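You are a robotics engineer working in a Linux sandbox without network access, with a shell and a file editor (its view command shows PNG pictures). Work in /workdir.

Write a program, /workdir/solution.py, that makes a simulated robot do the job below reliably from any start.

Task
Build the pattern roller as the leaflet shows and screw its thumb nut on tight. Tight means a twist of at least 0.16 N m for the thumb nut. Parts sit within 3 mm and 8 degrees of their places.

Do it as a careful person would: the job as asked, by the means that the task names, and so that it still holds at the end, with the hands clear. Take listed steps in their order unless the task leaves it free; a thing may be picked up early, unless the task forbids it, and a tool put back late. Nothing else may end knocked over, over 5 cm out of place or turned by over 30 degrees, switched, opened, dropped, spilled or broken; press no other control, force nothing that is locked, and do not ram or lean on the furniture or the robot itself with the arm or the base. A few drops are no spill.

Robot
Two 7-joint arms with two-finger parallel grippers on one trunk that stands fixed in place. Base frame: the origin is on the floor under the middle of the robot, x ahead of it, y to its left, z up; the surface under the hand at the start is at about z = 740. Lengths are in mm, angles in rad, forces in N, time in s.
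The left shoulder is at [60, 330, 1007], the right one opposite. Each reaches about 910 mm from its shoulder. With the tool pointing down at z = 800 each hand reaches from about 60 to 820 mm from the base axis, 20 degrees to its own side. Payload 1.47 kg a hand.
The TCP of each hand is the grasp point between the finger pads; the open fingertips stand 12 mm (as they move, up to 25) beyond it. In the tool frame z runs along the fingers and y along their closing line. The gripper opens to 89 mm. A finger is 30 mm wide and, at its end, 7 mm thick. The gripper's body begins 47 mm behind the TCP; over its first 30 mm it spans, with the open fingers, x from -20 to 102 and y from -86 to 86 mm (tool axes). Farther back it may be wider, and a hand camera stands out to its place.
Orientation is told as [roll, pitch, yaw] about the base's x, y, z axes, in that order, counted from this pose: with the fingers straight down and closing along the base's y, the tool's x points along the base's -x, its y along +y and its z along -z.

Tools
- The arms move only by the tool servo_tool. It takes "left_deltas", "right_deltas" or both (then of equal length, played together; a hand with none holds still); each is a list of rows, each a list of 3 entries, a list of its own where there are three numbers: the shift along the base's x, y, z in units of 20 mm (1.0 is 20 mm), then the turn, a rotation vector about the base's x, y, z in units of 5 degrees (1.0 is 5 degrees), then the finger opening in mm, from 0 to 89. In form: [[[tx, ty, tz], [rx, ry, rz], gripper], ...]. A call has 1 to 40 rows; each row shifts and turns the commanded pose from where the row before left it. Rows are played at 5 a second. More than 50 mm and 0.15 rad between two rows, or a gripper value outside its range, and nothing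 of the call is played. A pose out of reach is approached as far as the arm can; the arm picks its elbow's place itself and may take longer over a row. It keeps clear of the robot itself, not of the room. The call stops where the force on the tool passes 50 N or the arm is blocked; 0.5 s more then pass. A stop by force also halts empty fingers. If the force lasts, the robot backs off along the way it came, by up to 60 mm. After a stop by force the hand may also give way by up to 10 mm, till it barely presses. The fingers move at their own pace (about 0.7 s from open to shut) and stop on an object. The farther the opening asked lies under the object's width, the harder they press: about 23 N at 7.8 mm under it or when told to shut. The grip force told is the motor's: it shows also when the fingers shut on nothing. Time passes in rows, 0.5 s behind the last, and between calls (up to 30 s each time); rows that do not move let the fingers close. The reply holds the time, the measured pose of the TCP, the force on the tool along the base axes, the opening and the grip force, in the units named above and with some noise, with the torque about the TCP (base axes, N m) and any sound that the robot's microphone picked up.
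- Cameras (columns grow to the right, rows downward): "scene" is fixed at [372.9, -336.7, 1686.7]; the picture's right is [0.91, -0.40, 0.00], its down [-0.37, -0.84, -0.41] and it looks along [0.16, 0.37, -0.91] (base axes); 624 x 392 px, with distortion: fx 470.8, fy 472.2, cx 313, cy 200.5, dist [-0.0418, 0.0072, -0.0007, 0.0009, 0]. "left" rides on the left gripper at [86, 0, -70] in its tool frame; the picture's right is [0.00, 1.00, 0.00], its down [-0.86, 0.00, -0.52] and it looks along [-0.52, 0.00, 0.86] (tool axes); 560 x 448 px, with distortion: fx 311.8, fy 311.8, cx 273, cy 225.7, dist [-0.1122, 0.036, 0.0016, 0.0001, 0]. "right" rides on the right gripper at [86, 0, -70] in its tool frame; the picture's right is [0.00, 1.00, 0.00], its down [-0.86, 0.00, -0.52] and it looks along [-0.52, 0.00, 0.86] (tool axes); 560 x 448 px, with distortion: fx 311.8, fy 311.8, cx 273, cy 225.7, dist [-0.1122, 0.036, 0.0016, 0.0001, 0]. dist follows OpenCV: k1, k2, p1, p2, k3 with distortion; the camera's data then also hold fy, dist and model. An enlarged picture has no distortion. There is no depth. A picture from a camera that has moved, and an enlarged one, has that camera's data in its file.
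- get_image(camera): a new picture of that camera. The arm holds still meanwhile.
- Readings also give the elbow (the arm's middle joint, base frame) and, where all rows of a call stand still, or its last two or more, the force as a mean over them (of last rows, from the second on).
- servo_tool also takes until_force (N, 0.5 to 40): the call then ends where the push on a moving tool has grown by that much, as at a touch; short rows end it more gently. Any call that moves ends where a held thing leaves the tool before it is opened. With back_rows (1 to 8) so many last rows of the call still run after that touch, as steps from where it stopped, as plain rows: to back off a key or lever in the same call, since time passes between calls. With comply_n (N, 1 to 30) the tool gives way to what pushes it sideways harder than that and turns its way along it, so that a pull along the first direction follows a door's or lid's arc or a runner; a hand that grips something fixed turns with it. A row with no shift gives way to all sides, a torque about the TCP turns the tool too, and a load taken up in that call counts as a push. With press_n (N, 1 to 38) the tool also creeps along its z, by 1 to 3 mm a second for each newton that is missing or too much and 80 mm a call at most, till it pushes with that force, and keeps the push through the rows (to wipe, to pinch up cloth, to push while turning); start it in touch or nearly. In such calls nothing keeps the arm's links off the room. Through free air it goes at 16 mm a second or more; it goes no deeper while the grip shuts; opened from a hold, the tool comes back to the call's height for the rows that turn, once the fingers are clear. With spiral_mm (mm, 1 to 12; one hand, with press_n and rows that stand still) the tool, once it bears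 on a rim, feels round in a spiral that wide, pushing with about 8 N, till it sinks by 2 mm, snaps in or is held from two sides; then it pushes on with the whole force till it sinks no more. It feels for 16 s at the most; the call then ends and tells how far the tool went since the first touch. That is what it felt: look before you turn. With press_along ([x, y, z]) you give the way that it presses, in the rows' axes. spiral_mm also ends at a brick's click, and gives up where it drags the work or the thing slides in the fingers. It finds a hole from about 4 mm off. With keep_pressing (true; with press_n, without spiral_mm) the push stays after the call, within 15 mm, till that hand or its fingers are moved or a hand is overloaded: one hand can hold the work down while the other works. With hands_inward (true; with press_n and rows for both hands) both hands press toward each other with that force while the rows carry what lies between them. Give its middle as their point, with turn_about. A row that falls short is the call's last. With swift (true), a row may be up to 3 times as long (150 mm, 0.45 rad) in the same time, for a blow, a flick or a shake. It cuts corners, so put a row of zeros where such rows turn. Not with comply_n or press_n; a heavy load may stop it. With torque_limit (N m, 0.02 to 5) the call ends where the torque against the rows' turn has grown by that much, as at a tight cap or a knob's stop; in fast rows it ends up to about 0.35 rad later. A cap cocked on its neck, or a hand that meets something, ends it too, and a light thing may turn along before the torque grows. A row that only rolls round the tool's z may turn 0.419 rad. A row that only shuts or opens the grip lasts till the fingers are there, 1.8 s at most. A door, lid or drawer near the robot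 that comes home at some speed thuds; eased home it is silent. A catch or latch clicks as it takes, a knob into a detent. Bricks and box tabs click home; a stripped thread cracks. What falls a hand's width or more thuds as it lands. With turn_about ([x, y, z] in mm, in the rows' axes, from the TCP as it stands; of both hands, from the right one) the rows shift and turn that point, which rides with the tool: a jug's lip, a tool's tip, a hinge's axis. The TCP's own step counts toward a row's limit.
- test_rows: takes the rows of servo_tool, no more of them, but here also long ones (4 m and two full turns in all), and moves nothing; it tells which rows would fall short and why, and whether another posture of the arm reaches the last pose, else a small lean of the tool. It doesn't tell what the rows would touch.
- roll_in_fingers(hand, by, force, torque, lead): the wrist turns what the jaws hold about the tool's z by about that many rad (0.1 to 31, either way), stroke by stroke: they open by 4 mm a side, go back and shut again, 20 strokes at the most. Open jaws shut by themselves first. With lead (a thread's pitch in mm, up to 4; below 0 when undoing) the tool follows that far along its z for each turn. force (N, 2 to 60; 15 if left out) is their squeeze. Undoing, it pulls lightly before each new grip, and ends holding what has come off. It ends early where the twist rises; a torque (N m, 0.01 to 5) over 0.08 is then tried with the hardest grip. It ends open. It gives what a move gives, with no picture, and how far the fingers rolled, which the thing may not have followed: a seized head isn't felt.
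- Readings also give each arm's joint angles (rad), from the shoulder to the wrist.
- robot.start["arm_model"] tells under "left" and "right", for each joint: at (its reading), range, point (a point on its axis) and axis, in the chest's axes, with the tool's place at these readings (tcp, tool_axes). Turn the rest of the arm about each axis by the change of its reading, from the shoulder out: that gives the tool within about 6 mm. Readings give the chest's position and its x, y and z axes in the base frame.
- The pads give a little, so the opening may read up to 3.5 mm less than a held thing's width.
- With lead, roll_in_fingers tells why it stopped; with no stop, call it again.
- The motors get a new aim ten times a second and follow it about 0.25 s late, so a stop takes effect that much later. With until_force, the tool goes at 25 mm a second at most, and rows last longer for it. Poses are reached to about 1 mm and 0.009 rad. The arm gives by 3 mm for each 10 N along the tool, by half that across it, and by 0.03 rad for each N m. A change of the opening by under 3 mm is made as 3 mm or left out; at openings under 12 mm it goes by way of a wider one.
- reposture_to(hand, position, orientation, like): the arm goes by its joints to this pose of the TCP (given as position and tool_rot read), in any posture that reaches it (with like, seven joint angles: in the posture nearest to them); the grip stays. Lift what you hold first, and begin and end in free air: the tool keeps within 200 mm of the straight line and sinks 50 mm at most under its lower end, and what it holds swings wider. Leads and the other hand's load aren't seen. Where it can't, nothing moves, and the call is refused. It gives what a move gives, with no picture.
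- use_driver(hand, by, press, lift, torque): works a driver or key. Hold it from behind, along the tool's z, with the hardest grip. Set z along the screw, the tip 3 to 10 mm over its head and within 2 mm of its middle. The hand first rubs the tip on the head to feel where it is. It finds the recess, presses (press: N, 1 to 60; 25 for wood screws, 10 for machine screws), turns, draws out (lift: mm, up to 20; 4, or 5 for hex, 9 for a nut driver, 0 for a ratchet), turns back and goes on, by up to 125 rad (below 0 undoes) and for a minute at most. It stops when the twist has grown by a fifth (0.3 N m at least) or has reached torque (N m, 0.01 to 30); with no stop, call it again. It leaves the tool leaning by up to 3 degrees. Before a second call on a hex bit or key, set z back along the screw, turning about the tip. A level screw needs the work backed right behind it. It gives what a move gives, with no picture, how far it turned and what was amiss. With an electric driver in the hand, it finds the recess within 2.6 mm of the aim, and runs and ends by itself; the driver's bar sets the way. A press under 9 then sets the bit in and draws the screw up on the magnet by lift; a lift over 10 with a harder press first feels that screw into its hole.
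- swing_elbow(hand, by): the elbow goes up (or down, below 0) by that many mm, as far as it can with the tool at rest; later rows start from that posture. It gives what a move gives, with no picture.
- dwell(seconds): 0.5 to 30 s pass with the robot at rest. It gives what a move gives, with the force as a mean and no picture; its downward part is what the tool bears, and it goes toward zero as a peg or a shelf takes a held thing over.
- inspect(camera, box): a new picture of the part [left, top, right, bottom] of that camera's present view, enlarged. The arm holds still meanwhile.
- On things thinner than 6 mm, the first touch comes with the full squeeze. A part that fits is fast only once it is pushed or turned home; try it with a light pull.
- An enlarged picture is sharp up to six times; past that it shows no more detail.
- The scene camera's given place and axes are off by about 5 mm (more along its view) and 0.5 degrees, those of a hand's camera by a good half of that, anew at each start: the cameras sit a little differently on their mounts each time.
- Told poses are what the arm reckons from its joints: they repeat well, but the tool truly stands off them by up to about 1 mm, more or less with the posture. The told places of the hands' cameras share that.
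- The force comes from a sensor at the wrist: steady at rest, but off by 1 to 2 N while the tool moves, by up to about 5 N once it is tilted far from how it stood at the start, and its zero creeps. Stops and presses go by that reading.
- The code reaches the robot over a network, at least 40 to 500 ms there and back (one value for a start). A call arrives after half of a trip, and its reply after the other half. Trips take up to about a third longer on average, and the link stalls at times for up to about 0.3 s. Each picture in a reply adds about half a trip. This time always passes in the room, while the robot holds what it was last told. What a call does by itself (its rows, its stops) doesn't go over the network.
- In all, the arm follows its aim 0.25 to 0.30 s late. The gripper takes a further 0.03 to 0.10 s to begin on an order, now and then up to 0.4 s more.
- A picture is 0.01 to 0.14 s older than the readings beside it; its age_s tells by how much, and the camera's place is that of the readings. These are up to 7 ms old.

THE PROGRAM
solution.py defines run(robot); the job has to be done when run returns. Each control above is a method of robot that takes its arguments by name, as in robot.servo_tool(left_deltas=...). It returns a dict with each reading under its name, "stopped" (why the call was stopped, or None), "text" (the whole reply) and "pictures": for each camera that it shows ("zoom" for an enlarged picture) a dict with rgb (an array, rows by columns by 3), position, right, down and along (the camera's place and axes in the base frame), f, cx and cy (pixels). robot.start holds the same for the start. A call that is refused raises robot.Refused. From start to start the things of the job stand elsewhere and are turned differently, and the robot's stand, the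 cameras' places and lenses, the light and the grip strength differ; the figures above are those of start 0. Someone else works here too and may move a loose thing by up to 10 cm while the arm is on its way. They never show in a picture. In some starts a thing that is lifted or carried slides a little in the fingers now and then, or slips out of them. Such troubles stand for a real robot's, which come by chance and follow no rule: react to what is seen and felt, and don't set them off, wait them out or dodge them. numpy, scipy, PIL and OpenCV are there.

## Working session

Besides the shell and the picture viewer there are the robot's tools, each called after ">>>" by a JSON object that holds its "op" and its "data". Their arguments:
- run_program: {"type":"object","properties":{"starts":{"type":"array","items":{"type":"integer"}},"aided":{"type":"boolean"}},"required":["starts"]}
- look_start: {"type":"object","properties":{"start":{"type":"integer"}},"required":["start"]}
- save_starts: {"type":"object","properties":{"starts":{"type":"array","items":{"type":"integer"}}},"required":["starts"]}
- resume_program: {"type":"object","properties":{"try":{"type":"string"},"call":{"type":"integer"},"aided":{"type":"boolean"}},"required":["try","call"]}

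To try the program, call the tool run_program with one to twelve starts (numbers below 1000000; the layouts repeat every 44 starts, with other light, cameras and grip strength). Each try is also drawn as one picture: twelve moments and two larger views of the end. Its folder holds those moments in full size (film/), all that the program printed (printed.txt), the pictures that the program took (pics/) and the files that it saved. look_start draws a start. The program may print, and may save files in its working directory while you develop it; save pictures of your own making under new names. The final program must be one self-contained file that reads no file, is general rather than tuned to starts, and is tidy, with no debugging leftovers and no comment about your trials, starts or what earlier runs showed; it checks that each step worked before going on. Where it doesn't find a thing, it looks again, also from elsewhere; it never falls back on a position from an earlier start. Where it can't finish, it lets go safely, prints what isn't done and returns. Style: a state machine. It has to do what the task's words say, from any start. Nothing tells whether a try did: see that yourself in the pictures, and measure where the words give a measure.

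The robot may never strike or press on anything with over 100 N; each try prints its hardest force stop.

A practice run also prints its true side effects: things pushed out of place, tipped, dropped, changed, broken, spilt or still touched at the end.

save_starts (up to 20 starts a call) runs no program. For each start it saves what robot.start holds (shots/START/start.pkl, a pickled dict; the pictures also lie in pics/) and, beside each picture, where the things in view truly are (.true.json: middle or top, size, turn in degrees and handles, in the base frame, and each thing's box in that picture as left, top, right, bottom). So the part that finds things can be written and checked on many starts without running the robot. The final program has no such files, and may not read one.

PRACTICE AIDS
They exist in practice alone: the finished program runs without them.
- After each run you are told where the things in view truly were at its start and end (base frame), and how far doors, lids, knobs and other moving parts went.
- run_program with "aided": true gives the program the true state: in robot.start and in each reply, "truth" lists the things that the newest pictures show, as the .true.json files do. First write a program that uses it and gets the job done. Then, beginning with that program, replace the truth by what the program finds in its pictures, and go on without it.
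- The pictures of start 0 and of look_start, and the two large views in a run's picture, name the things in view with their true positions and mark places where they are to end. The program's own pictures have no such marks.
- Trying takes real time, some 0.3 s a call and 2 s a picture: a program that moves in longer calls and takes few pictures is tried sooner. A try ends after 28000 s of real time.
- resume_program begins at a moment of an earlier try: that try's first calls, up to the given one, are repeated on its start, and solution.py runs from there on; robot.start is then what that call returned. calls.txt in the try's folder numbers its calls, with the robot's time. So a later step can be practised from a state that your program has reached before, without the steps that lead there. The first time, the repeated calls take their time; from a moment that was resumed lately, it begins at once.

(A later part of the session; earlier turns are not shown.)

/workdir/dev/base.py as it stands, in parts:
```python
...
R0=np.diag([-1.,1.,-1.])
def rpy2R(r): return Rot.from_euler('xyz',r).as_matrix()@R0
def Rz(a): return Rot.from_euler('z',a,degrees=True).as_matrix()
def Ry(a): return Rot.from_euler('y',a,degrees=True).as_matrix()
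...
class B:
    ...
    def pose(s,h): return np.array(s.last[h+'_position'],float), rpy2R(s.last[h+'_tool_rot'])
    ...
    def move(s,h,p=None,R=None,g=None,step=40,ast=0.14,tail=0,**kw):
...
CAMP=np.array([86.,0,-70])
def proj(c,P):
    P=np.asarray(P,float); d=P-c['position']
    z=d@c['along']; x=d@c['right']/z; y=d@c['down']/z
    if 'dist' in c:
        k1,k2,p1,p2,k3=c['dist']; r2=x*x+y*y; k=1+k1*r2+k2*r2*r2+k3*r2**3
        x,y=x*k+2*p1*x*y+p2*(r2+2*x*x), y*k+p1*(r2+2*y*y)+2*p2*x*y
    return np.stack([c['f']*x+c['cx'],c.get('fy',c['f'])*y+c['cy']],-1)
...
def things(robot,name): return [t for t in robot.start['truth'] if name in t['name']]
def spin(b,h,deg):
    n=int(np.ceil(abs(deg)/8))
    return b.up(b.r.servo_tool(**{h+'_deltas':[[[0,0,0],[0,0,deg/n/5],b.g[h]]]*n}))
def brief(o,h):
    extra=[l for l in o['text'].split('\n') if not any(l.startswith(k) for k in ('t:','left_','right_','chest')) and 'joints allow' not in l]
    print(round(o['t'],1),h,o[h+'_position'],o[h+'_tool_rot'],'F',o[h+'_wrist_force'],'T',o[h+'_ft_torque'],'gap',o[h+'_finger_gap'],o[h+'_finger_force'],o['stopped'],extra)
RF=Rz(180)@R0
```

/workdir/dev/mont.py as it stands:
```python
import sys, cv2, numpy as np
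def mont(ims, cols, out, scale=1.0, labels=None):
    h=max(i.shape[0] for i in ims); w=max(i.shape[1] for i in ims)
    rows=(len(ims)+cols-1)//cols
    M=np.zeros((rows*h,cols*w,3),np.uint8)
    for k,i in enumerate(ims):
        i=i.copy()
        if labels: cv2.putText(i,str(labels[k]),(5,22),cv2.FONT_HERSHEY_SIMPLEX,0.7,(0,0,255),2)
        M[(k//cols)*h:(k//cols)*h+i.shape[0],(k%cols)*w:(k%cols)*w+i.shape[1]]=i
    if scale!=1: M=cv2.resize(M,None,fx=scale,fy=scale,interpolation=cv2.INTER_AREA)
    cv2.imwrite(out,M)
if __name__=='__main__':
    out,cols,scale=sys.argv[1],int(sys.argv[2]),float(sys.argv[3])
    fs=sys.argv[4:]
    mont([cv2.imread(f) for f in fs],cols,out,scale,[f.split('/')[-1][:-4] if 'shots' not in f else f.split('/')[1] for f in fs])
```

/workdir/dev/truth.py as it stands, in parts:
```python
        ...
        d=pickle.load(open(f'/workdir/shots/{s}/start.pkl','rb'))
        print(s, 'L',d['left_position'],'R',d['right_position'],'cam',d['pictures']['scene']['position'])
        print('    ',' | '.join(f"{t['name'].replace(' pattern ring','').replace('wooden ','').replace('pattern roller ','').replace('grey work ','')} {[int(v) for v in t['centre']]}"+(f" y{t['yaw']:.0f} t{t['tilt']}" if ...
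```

View /workdir/view/m1.png

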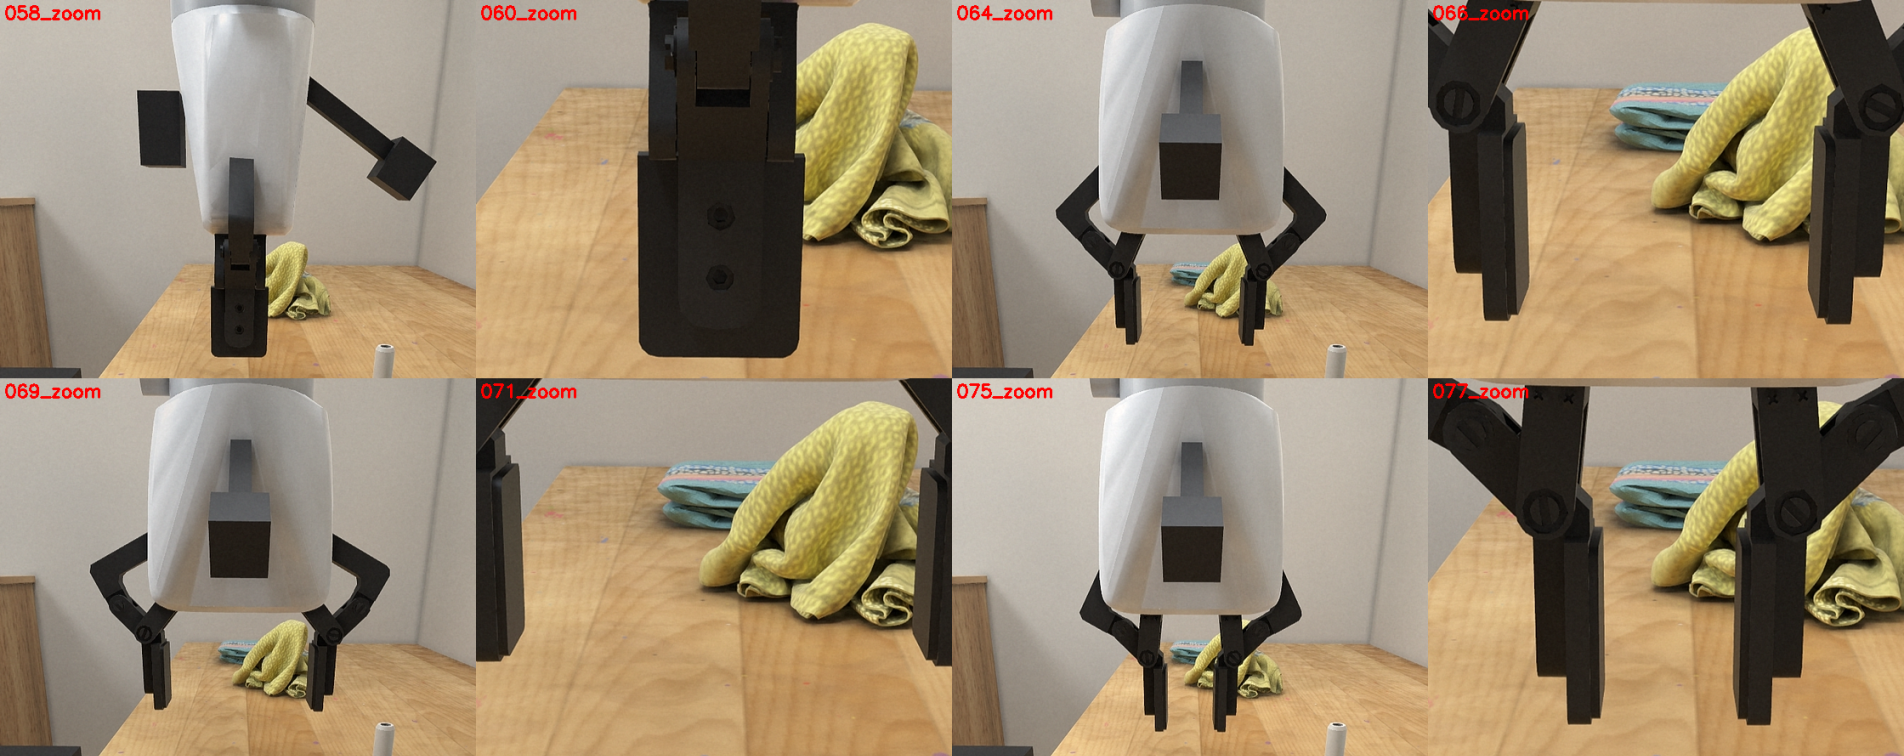

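```bash
cd /workdir && cat > dev/grip.py <<'E'
import sys; sys.path.insert(0,'dev')
from base import *
from mont import mont
def rect(f,ax,off,rng=(-130,130,-190,40),s=3):
    c,r=pickle.load(open(f,'rb'))
    p=np.array(r['left_position']);R=rpy2R(r['left_tool_rot'])
    u,v=np.meshgrid(np.arange(rng[0],rng[1],1/s),np.arange(rng[2],rng[3],1/s))
    L=np.stack([u,0*u+off,v],-1) if ax=='x' else np.stack([0*u+off,u,v],-1)
    m=proj(c,L@R.T+p).astype(np.float32)
    im=cv2.remap((255*(c['rgb'][...,::-1]/255.)**.6).astype(np.uint8),m[...,0],m[...,1],cv2.INTER_CUBIC)
    for a in range(rng[0]+10,rng[1],20):
        cv2.line(im,((a-rng[0])*s,0),((a-rng[0])*s,2000),(0,0,255) if a==0 else (0,200,0),1); cv2.putText(im,str(a),((a-rng[0])*s,12),0,.4,(255,0,0))
    for a in range(rng[2]+10,rng[3],20):
        cv2.line(im,(0,(a-rng[2])*s),(2000,(a-rng[2])*s),(0,0,255) if a==0 else (0,200,0),1); cv2.putText(im,str(a),(0,(a-rng[2])*s),0,.4,(255,0,0))
    return im
D='runs/007_start0/'
mont([rect(D+'g_180_64.pkl','x',10),rect(D+'g_90_64.pkl','y',12)],2,'view/m1.png')
E
python3 dev/grip.py
```

```text
(no output)
```

View /workdir/view/m1.png

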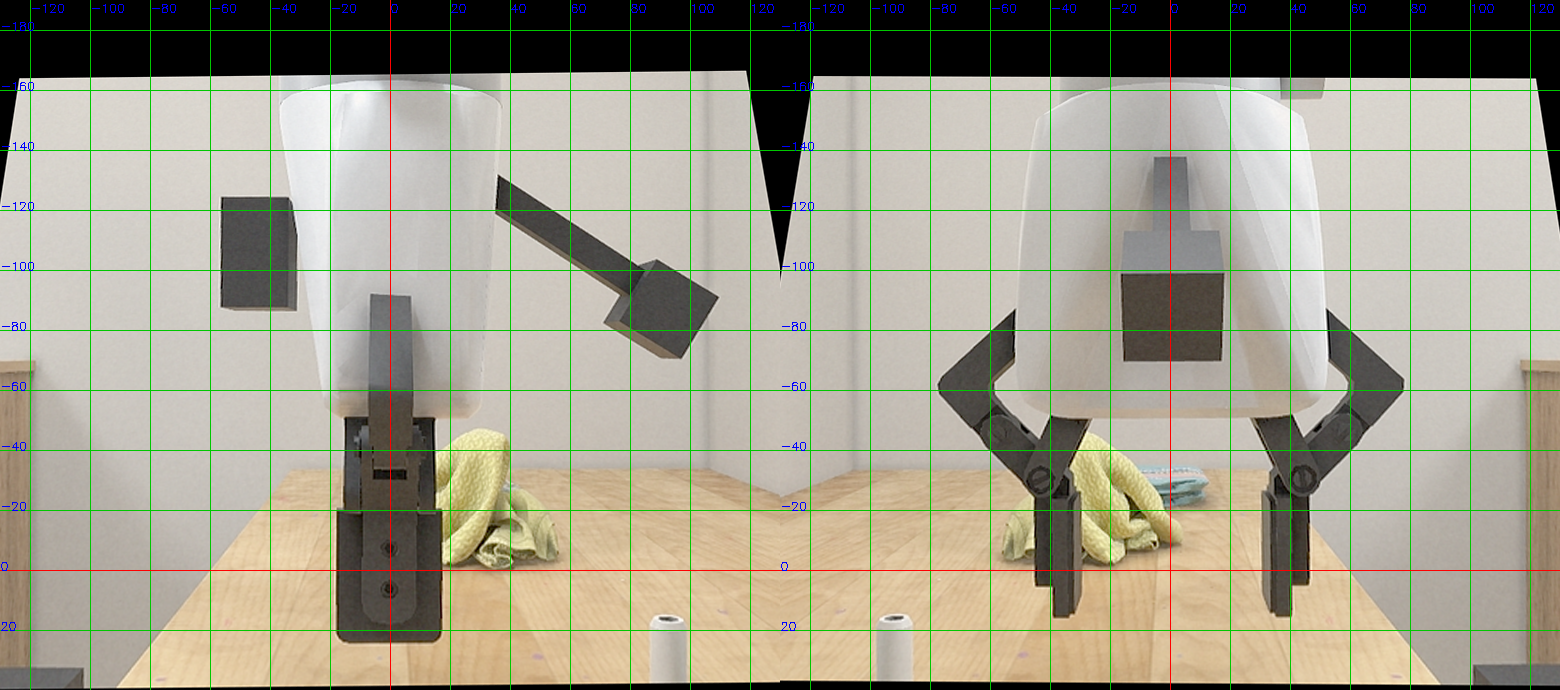

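```bash
cd /workdir && cat >> dev/base.py <<'E'
def ext(g): return -29.8+np.sqrt(55**2-((g-18)/2)**2)
def shot(b,h,P,size,tag,full=False):
    s=b.r.start; c0=s['pictures'][h]; p0=np.array(s[h+'_position']); Ra=rpy2R(s[h+'_tool_rot']); p,R=b.pose(h); M=R@Ra.T
    c=dict(c0,position=p+M@(c0['position']-p0),right=M@c0['right'],down=M@c0['down'],along=M@c0['along'])
    if full: o=b.r.get_image(camera=h); pic=o['pictures'][h]
    else:
        u=proj(c,P); w=max(47,c['f']*size/2/((np.array(P)-c['position'])@c['along']))
        box=[max(0,u[0]-w),max(0,u[1]-w*.8),min(560,u[0]+w),min(448,u[1]+w*.8)]
        o=b.r.inspect(camera=h,box=[int(v) for v in box]); pic=o['pictures']['zoom']
    b.n+=1
    if b.n==1: print([k for k in o])
    pickle.dump(dict(pic=pic,p=p,R=R,gap=b.last[h+'_finger_gap'],P=np.array(P),truth=o.get('truth'),hand=h),open(f'{b.n:03d}_{tag}.pkl','wb'))
    return o
def fix(b,h,p,R):
    b.move(h,p,R,tail=1); b.move(h,p,R,tail=1)
E
cat dev/base.py > solution.py; cat >> solution.py <<'E'
def run(robot):
    b=B(robot)
    home={'left':[400,280,1000],'right':[400,-280,1000]}
    for h in home: b.move(h,home[h],R0)
    spin(b,'left',180); spin(b,'right',-180)
    fr=np.array(things(robot,'frame')[0]['centre']); ax=fr+[-81.5,0,58]
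    sp=things(robot,'spacer')
    seq=[(things(robot,'core')[0],16,100,753),(things(robot,'blue')[0],52,14,759),(sp[0],32,9,773),(things(robot,'black')[0],52,14,782),(sp[1],32,9,796),(things(robot,'orange')[0],52,14,805),(sp[2],32,9,819),(things(robot,'pink')[0],52,14,828),(things(robot,'collar')[0],38,9,842),(things(robot,'nut')[0],26,14,853)]
    for t,D,H,zs in seq:
        nm=t['name'].split()[0]; c=np.array(t['centre']); c[2]=749; h='left' if c[1]>=ax[1] else 'right'
        print('==',nm,h)
        R=RF
        if nm=='end': R=Ry(-8)@RF
        if nm=='pink': R=Rz(-50)@RF
        up=np.array([0,0,1.])
        off=(H-14 if H>50 else ext(D)+1.2)
        g=c+up*off if nm!='end' else c+up*(off+2)+[-3,0,0]
        b.move(h,[g[0],g[1],960],R,g=D+14)
        b.move(h,g+up*70+R[:,0]*-60,R) if nm not in('pink','thumb') else b.move(h,g+up*110,R)
        shot(b,h,c+up*H,max(D,34)*1.7,nm+'_far')
        b.move(h,g+up*45,R)
        shot(b,h,c+up*H,max(D,34)*1.7,nm+'_near')
        o=b.move(h,g,R,step=6,until_force=4); brief(o,h)
        o=b.move(h,g=D-10,tail=2); brief(o,h)
        p,_=b.pose(h); rel=R.T@(c-p); rel[1]=0
        b.move(h,[p[0],p[1],880+off],R)
        if nm=='pink': R=RF
        base=np.array([ax[0],ax[1],0])-R@rel
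        fix(b,h,base+up*880-R[:,0]*35,R)
        p,Rr=b.pose(h)
        shot(b,h,p+Rr@rel+up*(H if H<50 else 5),max(D,34)*1.5,nm+'_held')
        if H>50: shot(b,h,p+Rr@rel+up*H,40,nm+'_heldtop')
        shot(b,h,ax-up*10,40,nm+'_axle')
        shot(b,h,ax,40,nm+'_full',full=True)
        fix(b,h,base+up*868,R)
        zt=max(zs,865+2-47-off)
        if nm=='thumb':
            o=b.move(h,base+up*858,R,step=1,until_force=3); brief(o,h)
            shot(b,h,ax,50,nm+'_on')
            for k in range(8):
                o=b.up(robot.roll_in_fingers(hand=h,by=25,force=10,torque=0.22,lead=1.0)); brief(o,h)
                shot(b,h,ax,50,nm+'_roll')
                if o['stopped']: break
            b.g[h]=40
        else:
            o=b.move(h,base+up*(zt-1),R,step=4,until_force=4); brief(o,h)
            o=b.move(h,g=D+10,tail=2); brief(o,h)
        p,_=b.pose(h)
        b.move(h,[p[0],p[1],900],R)
        shot(b,h,ax-up*50,130,nm+'_after')
        b.move(h,[p[0],p[1],960],R)
        b.move(h,home[h],RF)
E
```

```text
(no output)
```

>>> {"op": "run_program", "data": {"starts": [0], "aided": true}}

```text
start 0: the program ran to its end; ended at 463 s after 219 calls; force stops 0; side effects: none; picture: runs/008_start0/film.png
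truly, at the start (base frame, mm): roller core middle [505.0, 202.0, 799.0], turned 125.0 degrees; blue pattern ring middle [663.0, 82.0, 756.0], turned -128.0 degrees; wooden spacer middle [698.0, -278.0, 753.0], turned 145.0 degrees; black pattern ring middle [615.0, 167.0, 756.0], turned 144.0 degrees; wooden spacer middle [703.0, -92.0, 753.0], turned -81.0 degrees; orange pattern ring middle [575.0, -220.0, 756.0], turned -90.0 degrees; wooden spacer middle [498.0, -92.0, 753.0], turned 135.0 degrees; pink pattern ring middle [578.0, 75.0, 756.0], turned -174.0 degrees; end collar middle [731.0, 165.0, 753.0], turned -160.0 degrees; thumb nut middle [511.0, 105.0, 756.0], turned -82.0 degrees; grey work board middle [605.0, 0.0, 755.0], turned -90.0 degrees; pattern roller frame middle [617.0, 0.0, 807.0], turned -90.0 degrees
truly, at the end (base frame, mm): roller core middle [534.0, -1.0, 804.0], turned 126.0 degrees; blue pattern ring middle [535.0, -1.0, 767.0], turned -130.0 degrees; wooden spacer middle [700.0, -279.0, 753.0], turned 129.0 degrees; black pattern ring middle [534.0, -1.0, 781.0], turned 144.0 degrees; orange pattern ring middle [535.0, -1.0, 804.0], turned -90.0 degrees; pink pattern ring middle [535.0, -1.0, 827.0], turned -127.0 degrees; end collar middle [534.0, 0.0, 838.0], turned -165.0 degrees; thumb nut middle [534.0, 0.0, 861.0], turned -81.0 degrees; grey work board middle [605.0, 0.0, 755.0], turned -90.0 degrees; pattern roller frame middle [616.0, 0.0, 807.0], turned -90.0 degrees
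ne []
227.4 right [535.5, -0.0, 844.8] [-0.002, -0.005, -3.142] F [-0.2, 0.2, 0.2] T [-0.02, 0.02, 0.0] gap 30.7 18.2 None []
229.0 right [535.3, -0.0, 844.5] [-0.002, -0.003, -3.142] F [0.0, 0.3, 0.3] T [-0.05, 0.01, 0.0] gap 42.2 0.0 None []
== pink left
242.6 left [578.1, 73.9, 772.8] [-0.005, -0.002, 2.267] F [-0.6, 0.4, -0.1] T [-0.09, -0.07, 0.0] gap 66.0 0.1 None []
244.8 left [578.6, 74.5, 773.4] [-0.007, -0.001, 2.269] F [-0.8, 1.1, 2.2] T [-0.03, -0.06, 0.02] gap 50.2 22.1 None []
256.5 left [536.3, -0.5, 850.8] [-0.002, 0.002, -3.14] F [-0.2, 0.6, -0.3] T [-0.1, -0.01, 0.0] gap 50.2 21.3 None []
258.1 left [536.2, -0.4, 850.7] [-0.002, 0.002, -3.14] F [-0.2, 0.7, 0.0] T [-0.1, -0.01, 0.0] gap 62.0 0.1 None []
== end left
274.6 left [729.1, 164.5, 775.7] [-0.002, 0.139, -3.14] F [-0.4, 0.6, -0.1] T [-0.09, -0.05, -0.01] gap 52.1 0.1 None []
276.4 left [729.2, 164.4, 775.9] [-0.002, 0.14, 3.138] F [-0.3, 0.6, 0.1] T [-0.09, -0.04, -0.01] gap 37.6 19.5 None []
287.9 left [534.0, -0.4, 867.8] [-0.007, 0.141, -3.142] F [-0.5, 0.5, 0.0] T [-0.1, -0.05, -0.01] gap 37.0 18.7 None []
289.5 left [533.9, -0.3, 867.9] [-0.007, 0.141, -3.142] F [-0.5, 0.7, 0.1] T [-0.11, -0.06, -0.01] gap 47.9 0.1 None []
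== thumb left
304.4 left [510.6, 105.0, 775.0] [0.005, -0.004, -3.14] F [-0.2, 0.6, 0.2] T [-0.09, -0.03, 0.01] gap 39.9 0.0 None []
306.0 left [510.6, 105.0, 775.0] [0.005, -0.004, -3.14] F [-0.4, 0.8, 0.1] T [-0.11, -0.04, 0.01] gap 25.7 19.1 None []
STOP stopped in row 11 (left hand): the force on the tool changed by as much as was asked; the commanded pose now lies on the row's line, as far along as the tool got
317.2 left [534.7, -0.4, 886.0] [0.0, 0.002, -3.141] F [-0.5, 0.3, -0.1] T [-0.03, -0.02, -0.02] gap 25.7 19.7 stopped in row 11 (left hand): the force on the tool changed by as much as was asked; the commanded pose now lies on the row's line, as far along as the tool got ["stopped in row 11 (left hand): the force on the tool changed by as much as was asked; the commanded pose now lies on the row's line, as far along as the tool got"]
378.6 left [534.3, -0.8, 883.6] [0.014, 0.005, -0.361] F [-0.2, 0.5, 0.1] T [-0.07, -0.02, 0.0] gap 38.3 0.1 None ['fingers rolled: 19.199', 'strokes: 7']
455.0 left [535.2, 0.9, 880.1] [0.0, -0.019, 0.96] F [-0.3, 0.5, -0.1] T [-0.07, -0.04, 0.0] gap 38.3 0.1 the twist at the wrist rose to the torque asked for ['fingers rolled: 18.326', 'strokes: 8', 'stopped: the twist at the wrist rose to the torque asked for']
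```

```bash
cd /workdir && cut -c1-330 runs/008_start0/printed.txt | grep -v ^STOP | head -30; cat > dev/pk.py <<'E'
import sys,pickle,glob; sys.path.insert(0,'/workdir/dev')
from mont import mont
out,cols,scale=sys.argv[1],int(sys.argv[2]),float(sys.argv[3])
fs=sys.argv[4:]
mont([pickle.load(open(f,'rb'))['pic']['rgb'][...,::-1] for f in fs],cols,out,scale,[f.split('/')[-1][:-4] for f in fs])
E
python3 dev/pk.py view/m1.png 7 0.5 $(ls runs/008_start0/*.pkl | head -28); ls -la runs/008_start0 | head -5
```

```text
== roller left
['stopped', 'text', '3.57 times; it has an f, cx and cy of its own', 'truth', 'pictures']
23.3 left [505.2, 201.8, 835.3] [0.002, -0.004, -3.142] F [0.0, -0.1, 0.2] T [0.02, 0.0, 0.01] gap 29.7 0.0 None []
25.1 left [505.4, 201.7, 835.5] [0.002, -0.004, -3.142] F [0.0, 0.1, 0.2] T [0.0, 0.0, 0.0] gap 15.8 21.3 None []
36.8 left [536.2, -0.2, 940.5] [0.007, 0.0, 3.142] F [-0.2, 0.2, 0.0] T [0.0, 0.05, 0.0] gap 15.8 21.6 stopped in row 6 (left hand): the force on the tool changed by as much as was asked; the commanded pose now lies on the row's line, as far along as the tool got ["stopped in row 6 (left hand): the force on the tool changed by a
38.4 left [536.4, -0.2, 940.8] [0.007, 0.0, -3.141] F [0.1, 0.1, 0.0] T [-0.01, 0.03, 0.0] gap 26.1 0.1 None []
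== blue left
54.0 left [663.4, 82.4, 772.1] [0.007, -0.003, -3.14] F [0.1, 0.2, -0.2] T [-0.03, 0.03, 0.01] gap 66.0 0.2 None []
56.1 left [663.7, 82.2, 772.9] [0.005, -0.002, -3.14] F [0.2, 0.4, 0.2] T [-0.03, 0.02, 0.0] gap 49.5 21.8 None []
69.2 left [536.7, -0.1, 819.4] [0.004, -0.004, 3.136] F [-0.2, 0.1, -0.5] T [-0.03, -0.01, 0.0] gap 49.5 22.0 None []
70.8 left [536.8, -0.3, 819.3] [0.004, -0.002, 3.136] F [0.0, 0.2, -0.1] T [-0.03, 0.0, 0.0] gap 62.0 0.1 None []
== wooden right
84.9 right [697.9, -278.4, 775.1] [-0.002, 0.002, -3.142] F [0.2, 0.0, 0.1] T [0.01, 0.02, 0.01] gap 45.9 0.1 None []
86.7 right [697.9, -278.5, 775.2] [-0.002, 0.002, -3.142] F [0.2, 0.1, 0.1] T [-0.01, 0.02, 0.01] gap 32.0 20.0 None []
100.7 right [535.1, 0.3, 820.0] [0.005, -0.002, -3.141] F [0.3, 0.2, 0.1] T [-0.03, 0.04, 0.01] gap 22.1 0.0 None []
102.3 right [535.2, 0.4, 820.3] [0.003, -0.002, -3.141] F [0.3, 0.3, 0.2] T [-0.05, 0.05, 0.01] gap 41.9 0.1 None []
== black left
117.6 left [615.5, 167.3, 773.4] [-0.002, 0.003, 3.14] F [-0.2, 0.7, -0.2] T [-0.11, -0.03, 0.0] gap 66.0 0.1 None []
119.7 left [615.2, 167.3, 773.8] [-0.002, 0.005, 3.14] F [1.8, -0.4, 2.2] T [-0.06, -0.05, -0.04] gap 50.2 22.1 None []
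132.9 left [535.4, -0.6, 818.8] [0.002, 0.002, -3.141] F [-0.2, 0.8, -0.4] T [-0.12, -0.02, -0.01] gap 50.2 21.6 None []
134.5 left [535.8, -0.2, 818.7] [0.002, 0.0, -3.14] F [-0.2, 0.9, -0.2] T [-0.14, -0.02, 0.0] gap 62.0 0.1 None []
== wooden right
148.7 right [702.6, -91.3, 775.6] [0.002, -0.002, 3.14] F [0.3, 0.2, 0.2] T [-0.03, 0.03, 0.01] gap 45.9 0.1 None []
150.2 right [702.5, -91.2, 775.3] [0.002, -0.002, 3.14] F [0.1, 0.2, 0.6] T [0.01, -0.02, 0.0] gap 31.7 20.1 None []
163.2 right [535.1, 0.2, 820.0] [0.004, -0.003, -3.14] F [-0.1, 0.3, 0.1] T [-0.05, -0.01, 0.01] gap 31.7 19.4 None []
164.8 right [535.1, 0.3, 820.2] [0.004, -0.003, -3.14] F [0.1, 0.2, 0.2] T [-0.03, 0.02, 0.01] gap 41.6 0.0 None []
== orange right
180.4 right [574.6, -220.3, 772.6] [0.0, 0.003, 3.138] F [0.1, 0.4, 0.2] T [-0.06, 0.02, 0.01] gap 65.7 0.1 None []
182.5 right [574.5, -220.3, 773.1] [-0.004, 0.0, 3.138] F [-0.4, 0.0, 2.7] T [-0.01, 0.03, 0.0] gap 50.5 21.7 None []
195.5 right [534.6, -0.2, 828.1] [-0.004, 0.006, -3.138] F [0.1, 0.3, 0.1] T [-0.01, 0.02, 0.0] gap 50.5 22.0 None []
total 48804
drwxr-xr-x 4 agent agent    4096 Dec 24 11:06 .
drwxr-xr-x 7 agent agent    4096 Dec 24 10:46 ..
-rw-r--r-- 1 agent agent  749975 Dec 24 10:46 001_roller_far.pkl
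-rw-r--r-- 1 agent agent  750096 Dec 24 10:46 002_roller_near.pkl
```

View /workdir/view/m1.png

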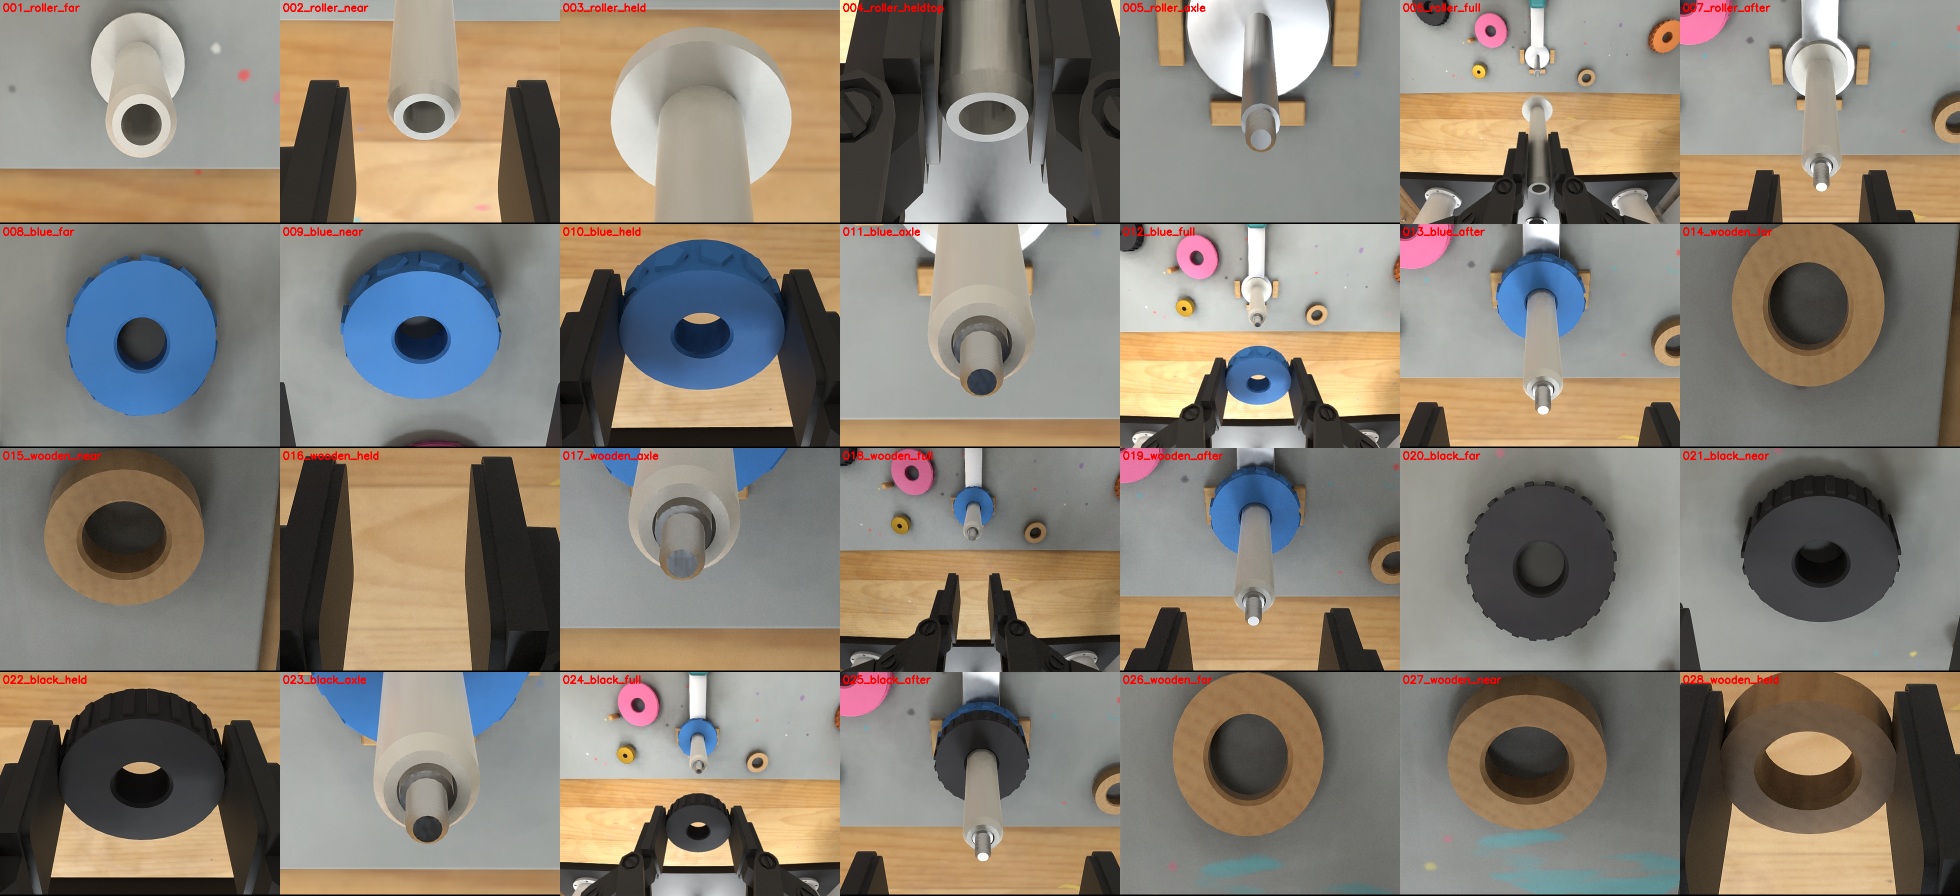

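```bash
cd /workdir && ls -l --time-style=full-iso runs/008_start0/*.pkl | awk '{print $7,$9}' | sed 's/\.[0-9]* runs.008_start0./ /' | tr '\n' ';'; echo; sed -n 1,45p runs/008_start0/calls.txt | tr '\n' ';'; python3 dev/pk.py view/m1.png 7 0.5 $(ls runs/008_start0/*.pkl | tail -n +29 | grep -v _full | grep -v _far|tail -28)
```

```text
10:46:34 001_roller_far.pkl;10:46:38 002_roller_near.pkl;10:46:59 003_roller_held.pkl;10:47:01 004_roller_heldtop.pkl;10:47:03 005_roller_axle.pkl;10:47:05 006_roller_full.pkl;10:47:22 007_roller_after.pkl;10:47:35 008_blue_far.pkl;10:47:38 009_blue_near.pkl;10:48:00 010_blue_held.pkl;10:48:02 011_blue_axle.pkl;10:48:04 012_blue_full.pkl;10:48:33 013_blue_after.pkl;10:48:44 014_wooden_far.pkl;10:48:48 015_wooden_near.pkl;10:49:04 016_wooden_held.pkl;10:49:06 017_wooden_axle.pkl;10:49:08 018_wooden_full.pkl;10:49:22 019_wooden_after.pkl;10:49:35 020_black_far.pkl;10:49:39 021_black_near.pkl;10:50:00 022_black_held.pkl;10:50:02 023_black_axle.pkl;10:50:04 024_black_full.pkl;10:50:34 025_black_after.pkl;10:50:45 026_wooden_far.pkl;10:50:48 027_wooden_near.pkl;10:51:09 028_wooden_held.pkl;10:51:11 029_wooden_axle.pkl;10:51:13 030_wooden_full.pkl;10:51:37 031_wooden_after.pkl;10:51:48 032_orange_far.pkl;10:51:52 033_orange_near.pkl;10:52:16 034_orange_held.pkl;10:52:18 035_orange_axle.pkl;10:52:20 036_orange_full.pkl;10:52:51 037_orange_after.pkl;10:53:04 038_wooden_far.pkl;10:53:07 039_wooden_near.pkl;10:53:32 040_wooden_held.pkl;10:53:33 041_wooden_axle.pkl;10:53:35 042_wooden_full.pkl;10:54:00 043_wooden_after.pkl;10:54:10 044_pink_far.pkl;10:54:14 045_pink_near.pkl;10:54:39 046_pink_held.pkl;10:54:40 047_pink_axle.pkl;10:54:42 048_pink_full.pkl;10:55:03 049_pink_after.pkl;10:55:13 050_end_far.pkl;10:55:16 051_end_near.pkl;10:55:31 052_end_held.pkl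;10:55:33 053_end_axle.pkl;10:55:35 054_end_full.pkl;10:55:50 055_end_after.pkl;10:55:59 056_thumb_far.pkl;10:56:02 057_thumb_near.pkl;10:56:20 058_thumb_held.pkl;10:56:21 059_thumb_axle.pkl;10:56:23 060_thumb_full.pkl;10:56:42 061_thumb_on.pkl;11:01:02 062_thumb_roll.pkl;11:06:02 063_thumb_roll.pkl;11:06:08 064_thumb_after.pkl;
1 1.7 s servo_tool;2 3.3 s servo_tool;3 8.7 s servo_tool;4 14.1 s servo_tool;5 16.5 s servo_tool;6 18.0 s servo_tool;7 18.3 s inspect;8 20.3 s servo_tool;9 20.6 s inspect;10 23.3 s servo_tool;11 25.1 s servo_tool;12 27.5 s servo_tool;13 29.6 s servo_tool;14 30.8 s servo_tool;15 31.0 s inspect;16 31.4 s inspect;17 31.8 s inspect;18 32.2 s get_image;19 33.6 s servo_tool;20 34.9 s servo_tool;21 36.8 s servo_tool;22 38.4 s servo_tool;23 39.5 s servo_tool;24 39.8 s inspect;25 41.2 s servo_tool;26 44.4 s servo_tool;27 47.8 s servo_tool;28 49.5 s servo_tool;29 49.8 s inspect;30 51.1 s servo_tool;31 51.4 s inspect;32 54.0 s servo_tool;33 56.1 s servo_tool;34 57.8 s servo_tool;35 59.9 s servo_tool;36 61.1 s servo_tool;37 61.4 s inspect;38 61.7 s inspect;39 62.1 s get_image;40 63.4 s servo_tool;41 64.6 s servo_tool;42 69.2 s servo_tool;43 70.8 s servo_tool;44 72.2 s servo_tool;45 72.5 s inspect;
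```

View /workdir/view/m1.png

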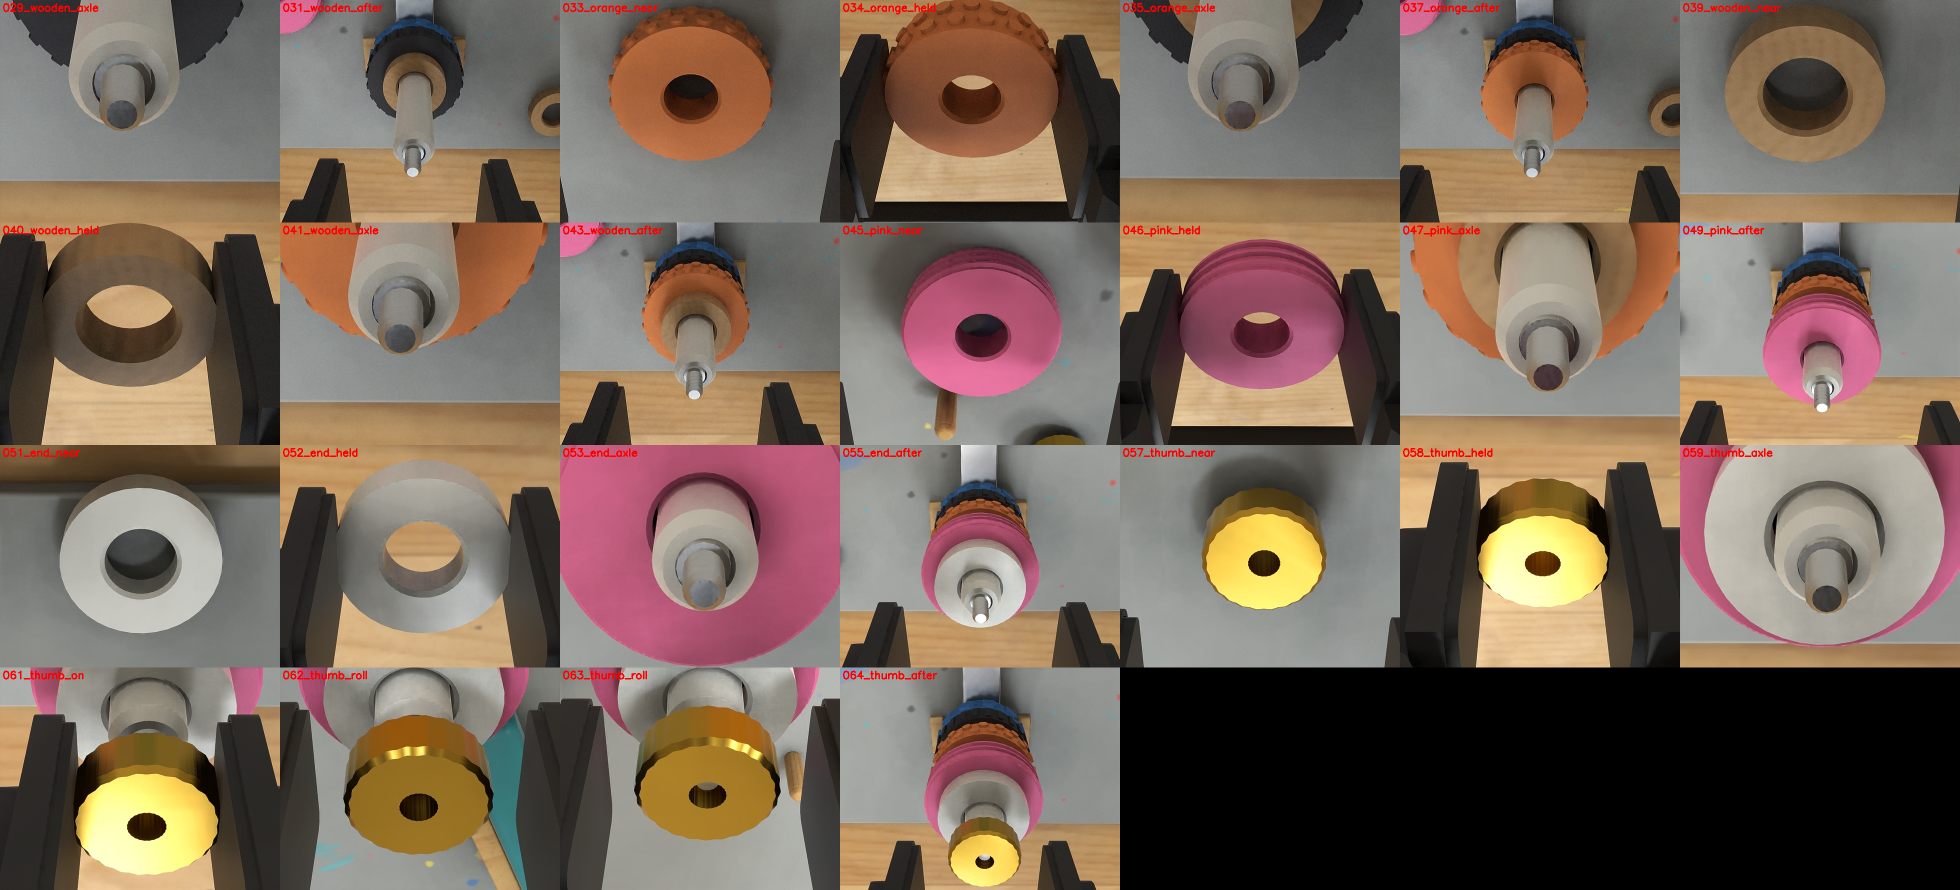

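```bash
cd /workdir && cat >> dev/base.py <<'E'
def both(b,tg,g):
    rows={}; n=1; d={}
    for h,(p,R) in tg.items():
        p0,Ra=b.pose(h); rv=Rot.from_matrix(R@Ra.T).as_rotvec(); d[h]=(np.array(p)-p0,rv)
        n=int(max(n,np.ceil(np.linalg.norm(d[h][0])/48),np.ceil(np.linalg.norm(rv)/.145)))
    for h in tg: b.g[h]=g
    return b.up(b.r.servo_tool(**{h+'_deltas':[[list(d[h][0]/n/20),list(np.degrees(d[h][1])/n/5),g]]*n for h in tg}))
def campose(c,tilt,yaw=0):
    R=Rz(yaw)@Ry(-tilt)@RF
    return np.array(c)-R@CAMP,R
E
cat dev/base.py > solution.py; cat >> solution.py <<'E'
import time
def run(robot):
    b=B(robot); print('real',time.time())
    both(b,{'left':([400,280,1000],R0),'right':([400,-280,1000],R0)},89)
    b.up(robot.servo_tool(left_deltas=[[[0,0,0],[0,0,4.5],89]]*8,right_deltas=[[[0,0,0],[0,0,-4.5],89]]*8))
    first=True
    for x,y in ((500,300),(690,300),(690,100),(500,100)):
        o=both(b,{'left':campose([x,y,1060],22),'right':campose([x,y-400,1060],22)},89)
        brief(o,'left');brief(o,'right')
        for h in ('left','right'):
            shot(b,h,[0,0,0],0,'survey',full=True)
            if first:
                p,R=b.pose(h)
                for s in (-1,1): shot(b,h,p+R@[0,s*44,0],56,'finger')
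        first=False
    home={'left':[400,280,1000],'right':[400,-280,1000]}
    T=robot.start['truth']
    pickle.dump(T,open('truth.pk','wb'))
    todo=[t for t in T if t['tilt'] or 'nut' in t['name'] or 'core' in t['name'] or 'black' in t['name'] or 'collar' in t['name']]
    fr=things(robot,'frame')
    cur=None
    for h in ('left','right'):
        other='right' if h=='left' else 'left'
        b.move(other,home[other],RF,step=48)
        for t in todo:
            c=np.array(t['centre'])
            if (c[1]>0)!=(h=='left'): continue
            nm=t['name'].split()[1 if t['name'][0] in 'rewt' else 0]
            b.move(h,*campose([c[0],c[1],1010],22),step=48)
            shot(b,h,c,150 if nm=='core' else 100,'look_'+nm)
            if t['tilt'] or nm=='core':
                b.move(h,*campose([c[0]-100,c[1],1010],35),step=48)
                shot(b,h,c,150 if nm=='core' else 100,'look2_'+nm)
        if fr and h=='right':
            ax=np.array(fr[0]['centre'])+[-81.5,0,59]
            b.move(h,[ax[0]-35,ax[1],965],RF,step=48)
            shot(b,h,ax-[0,0,40],70,'axle_high')
            b.move(h,[ax[0]-10,ax[1],915],RF,step=48)
            shot(b,h,ax-[0,0,15],50,'axle_low')
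    print('real',time.time())
E
```

```text
(no output)
```

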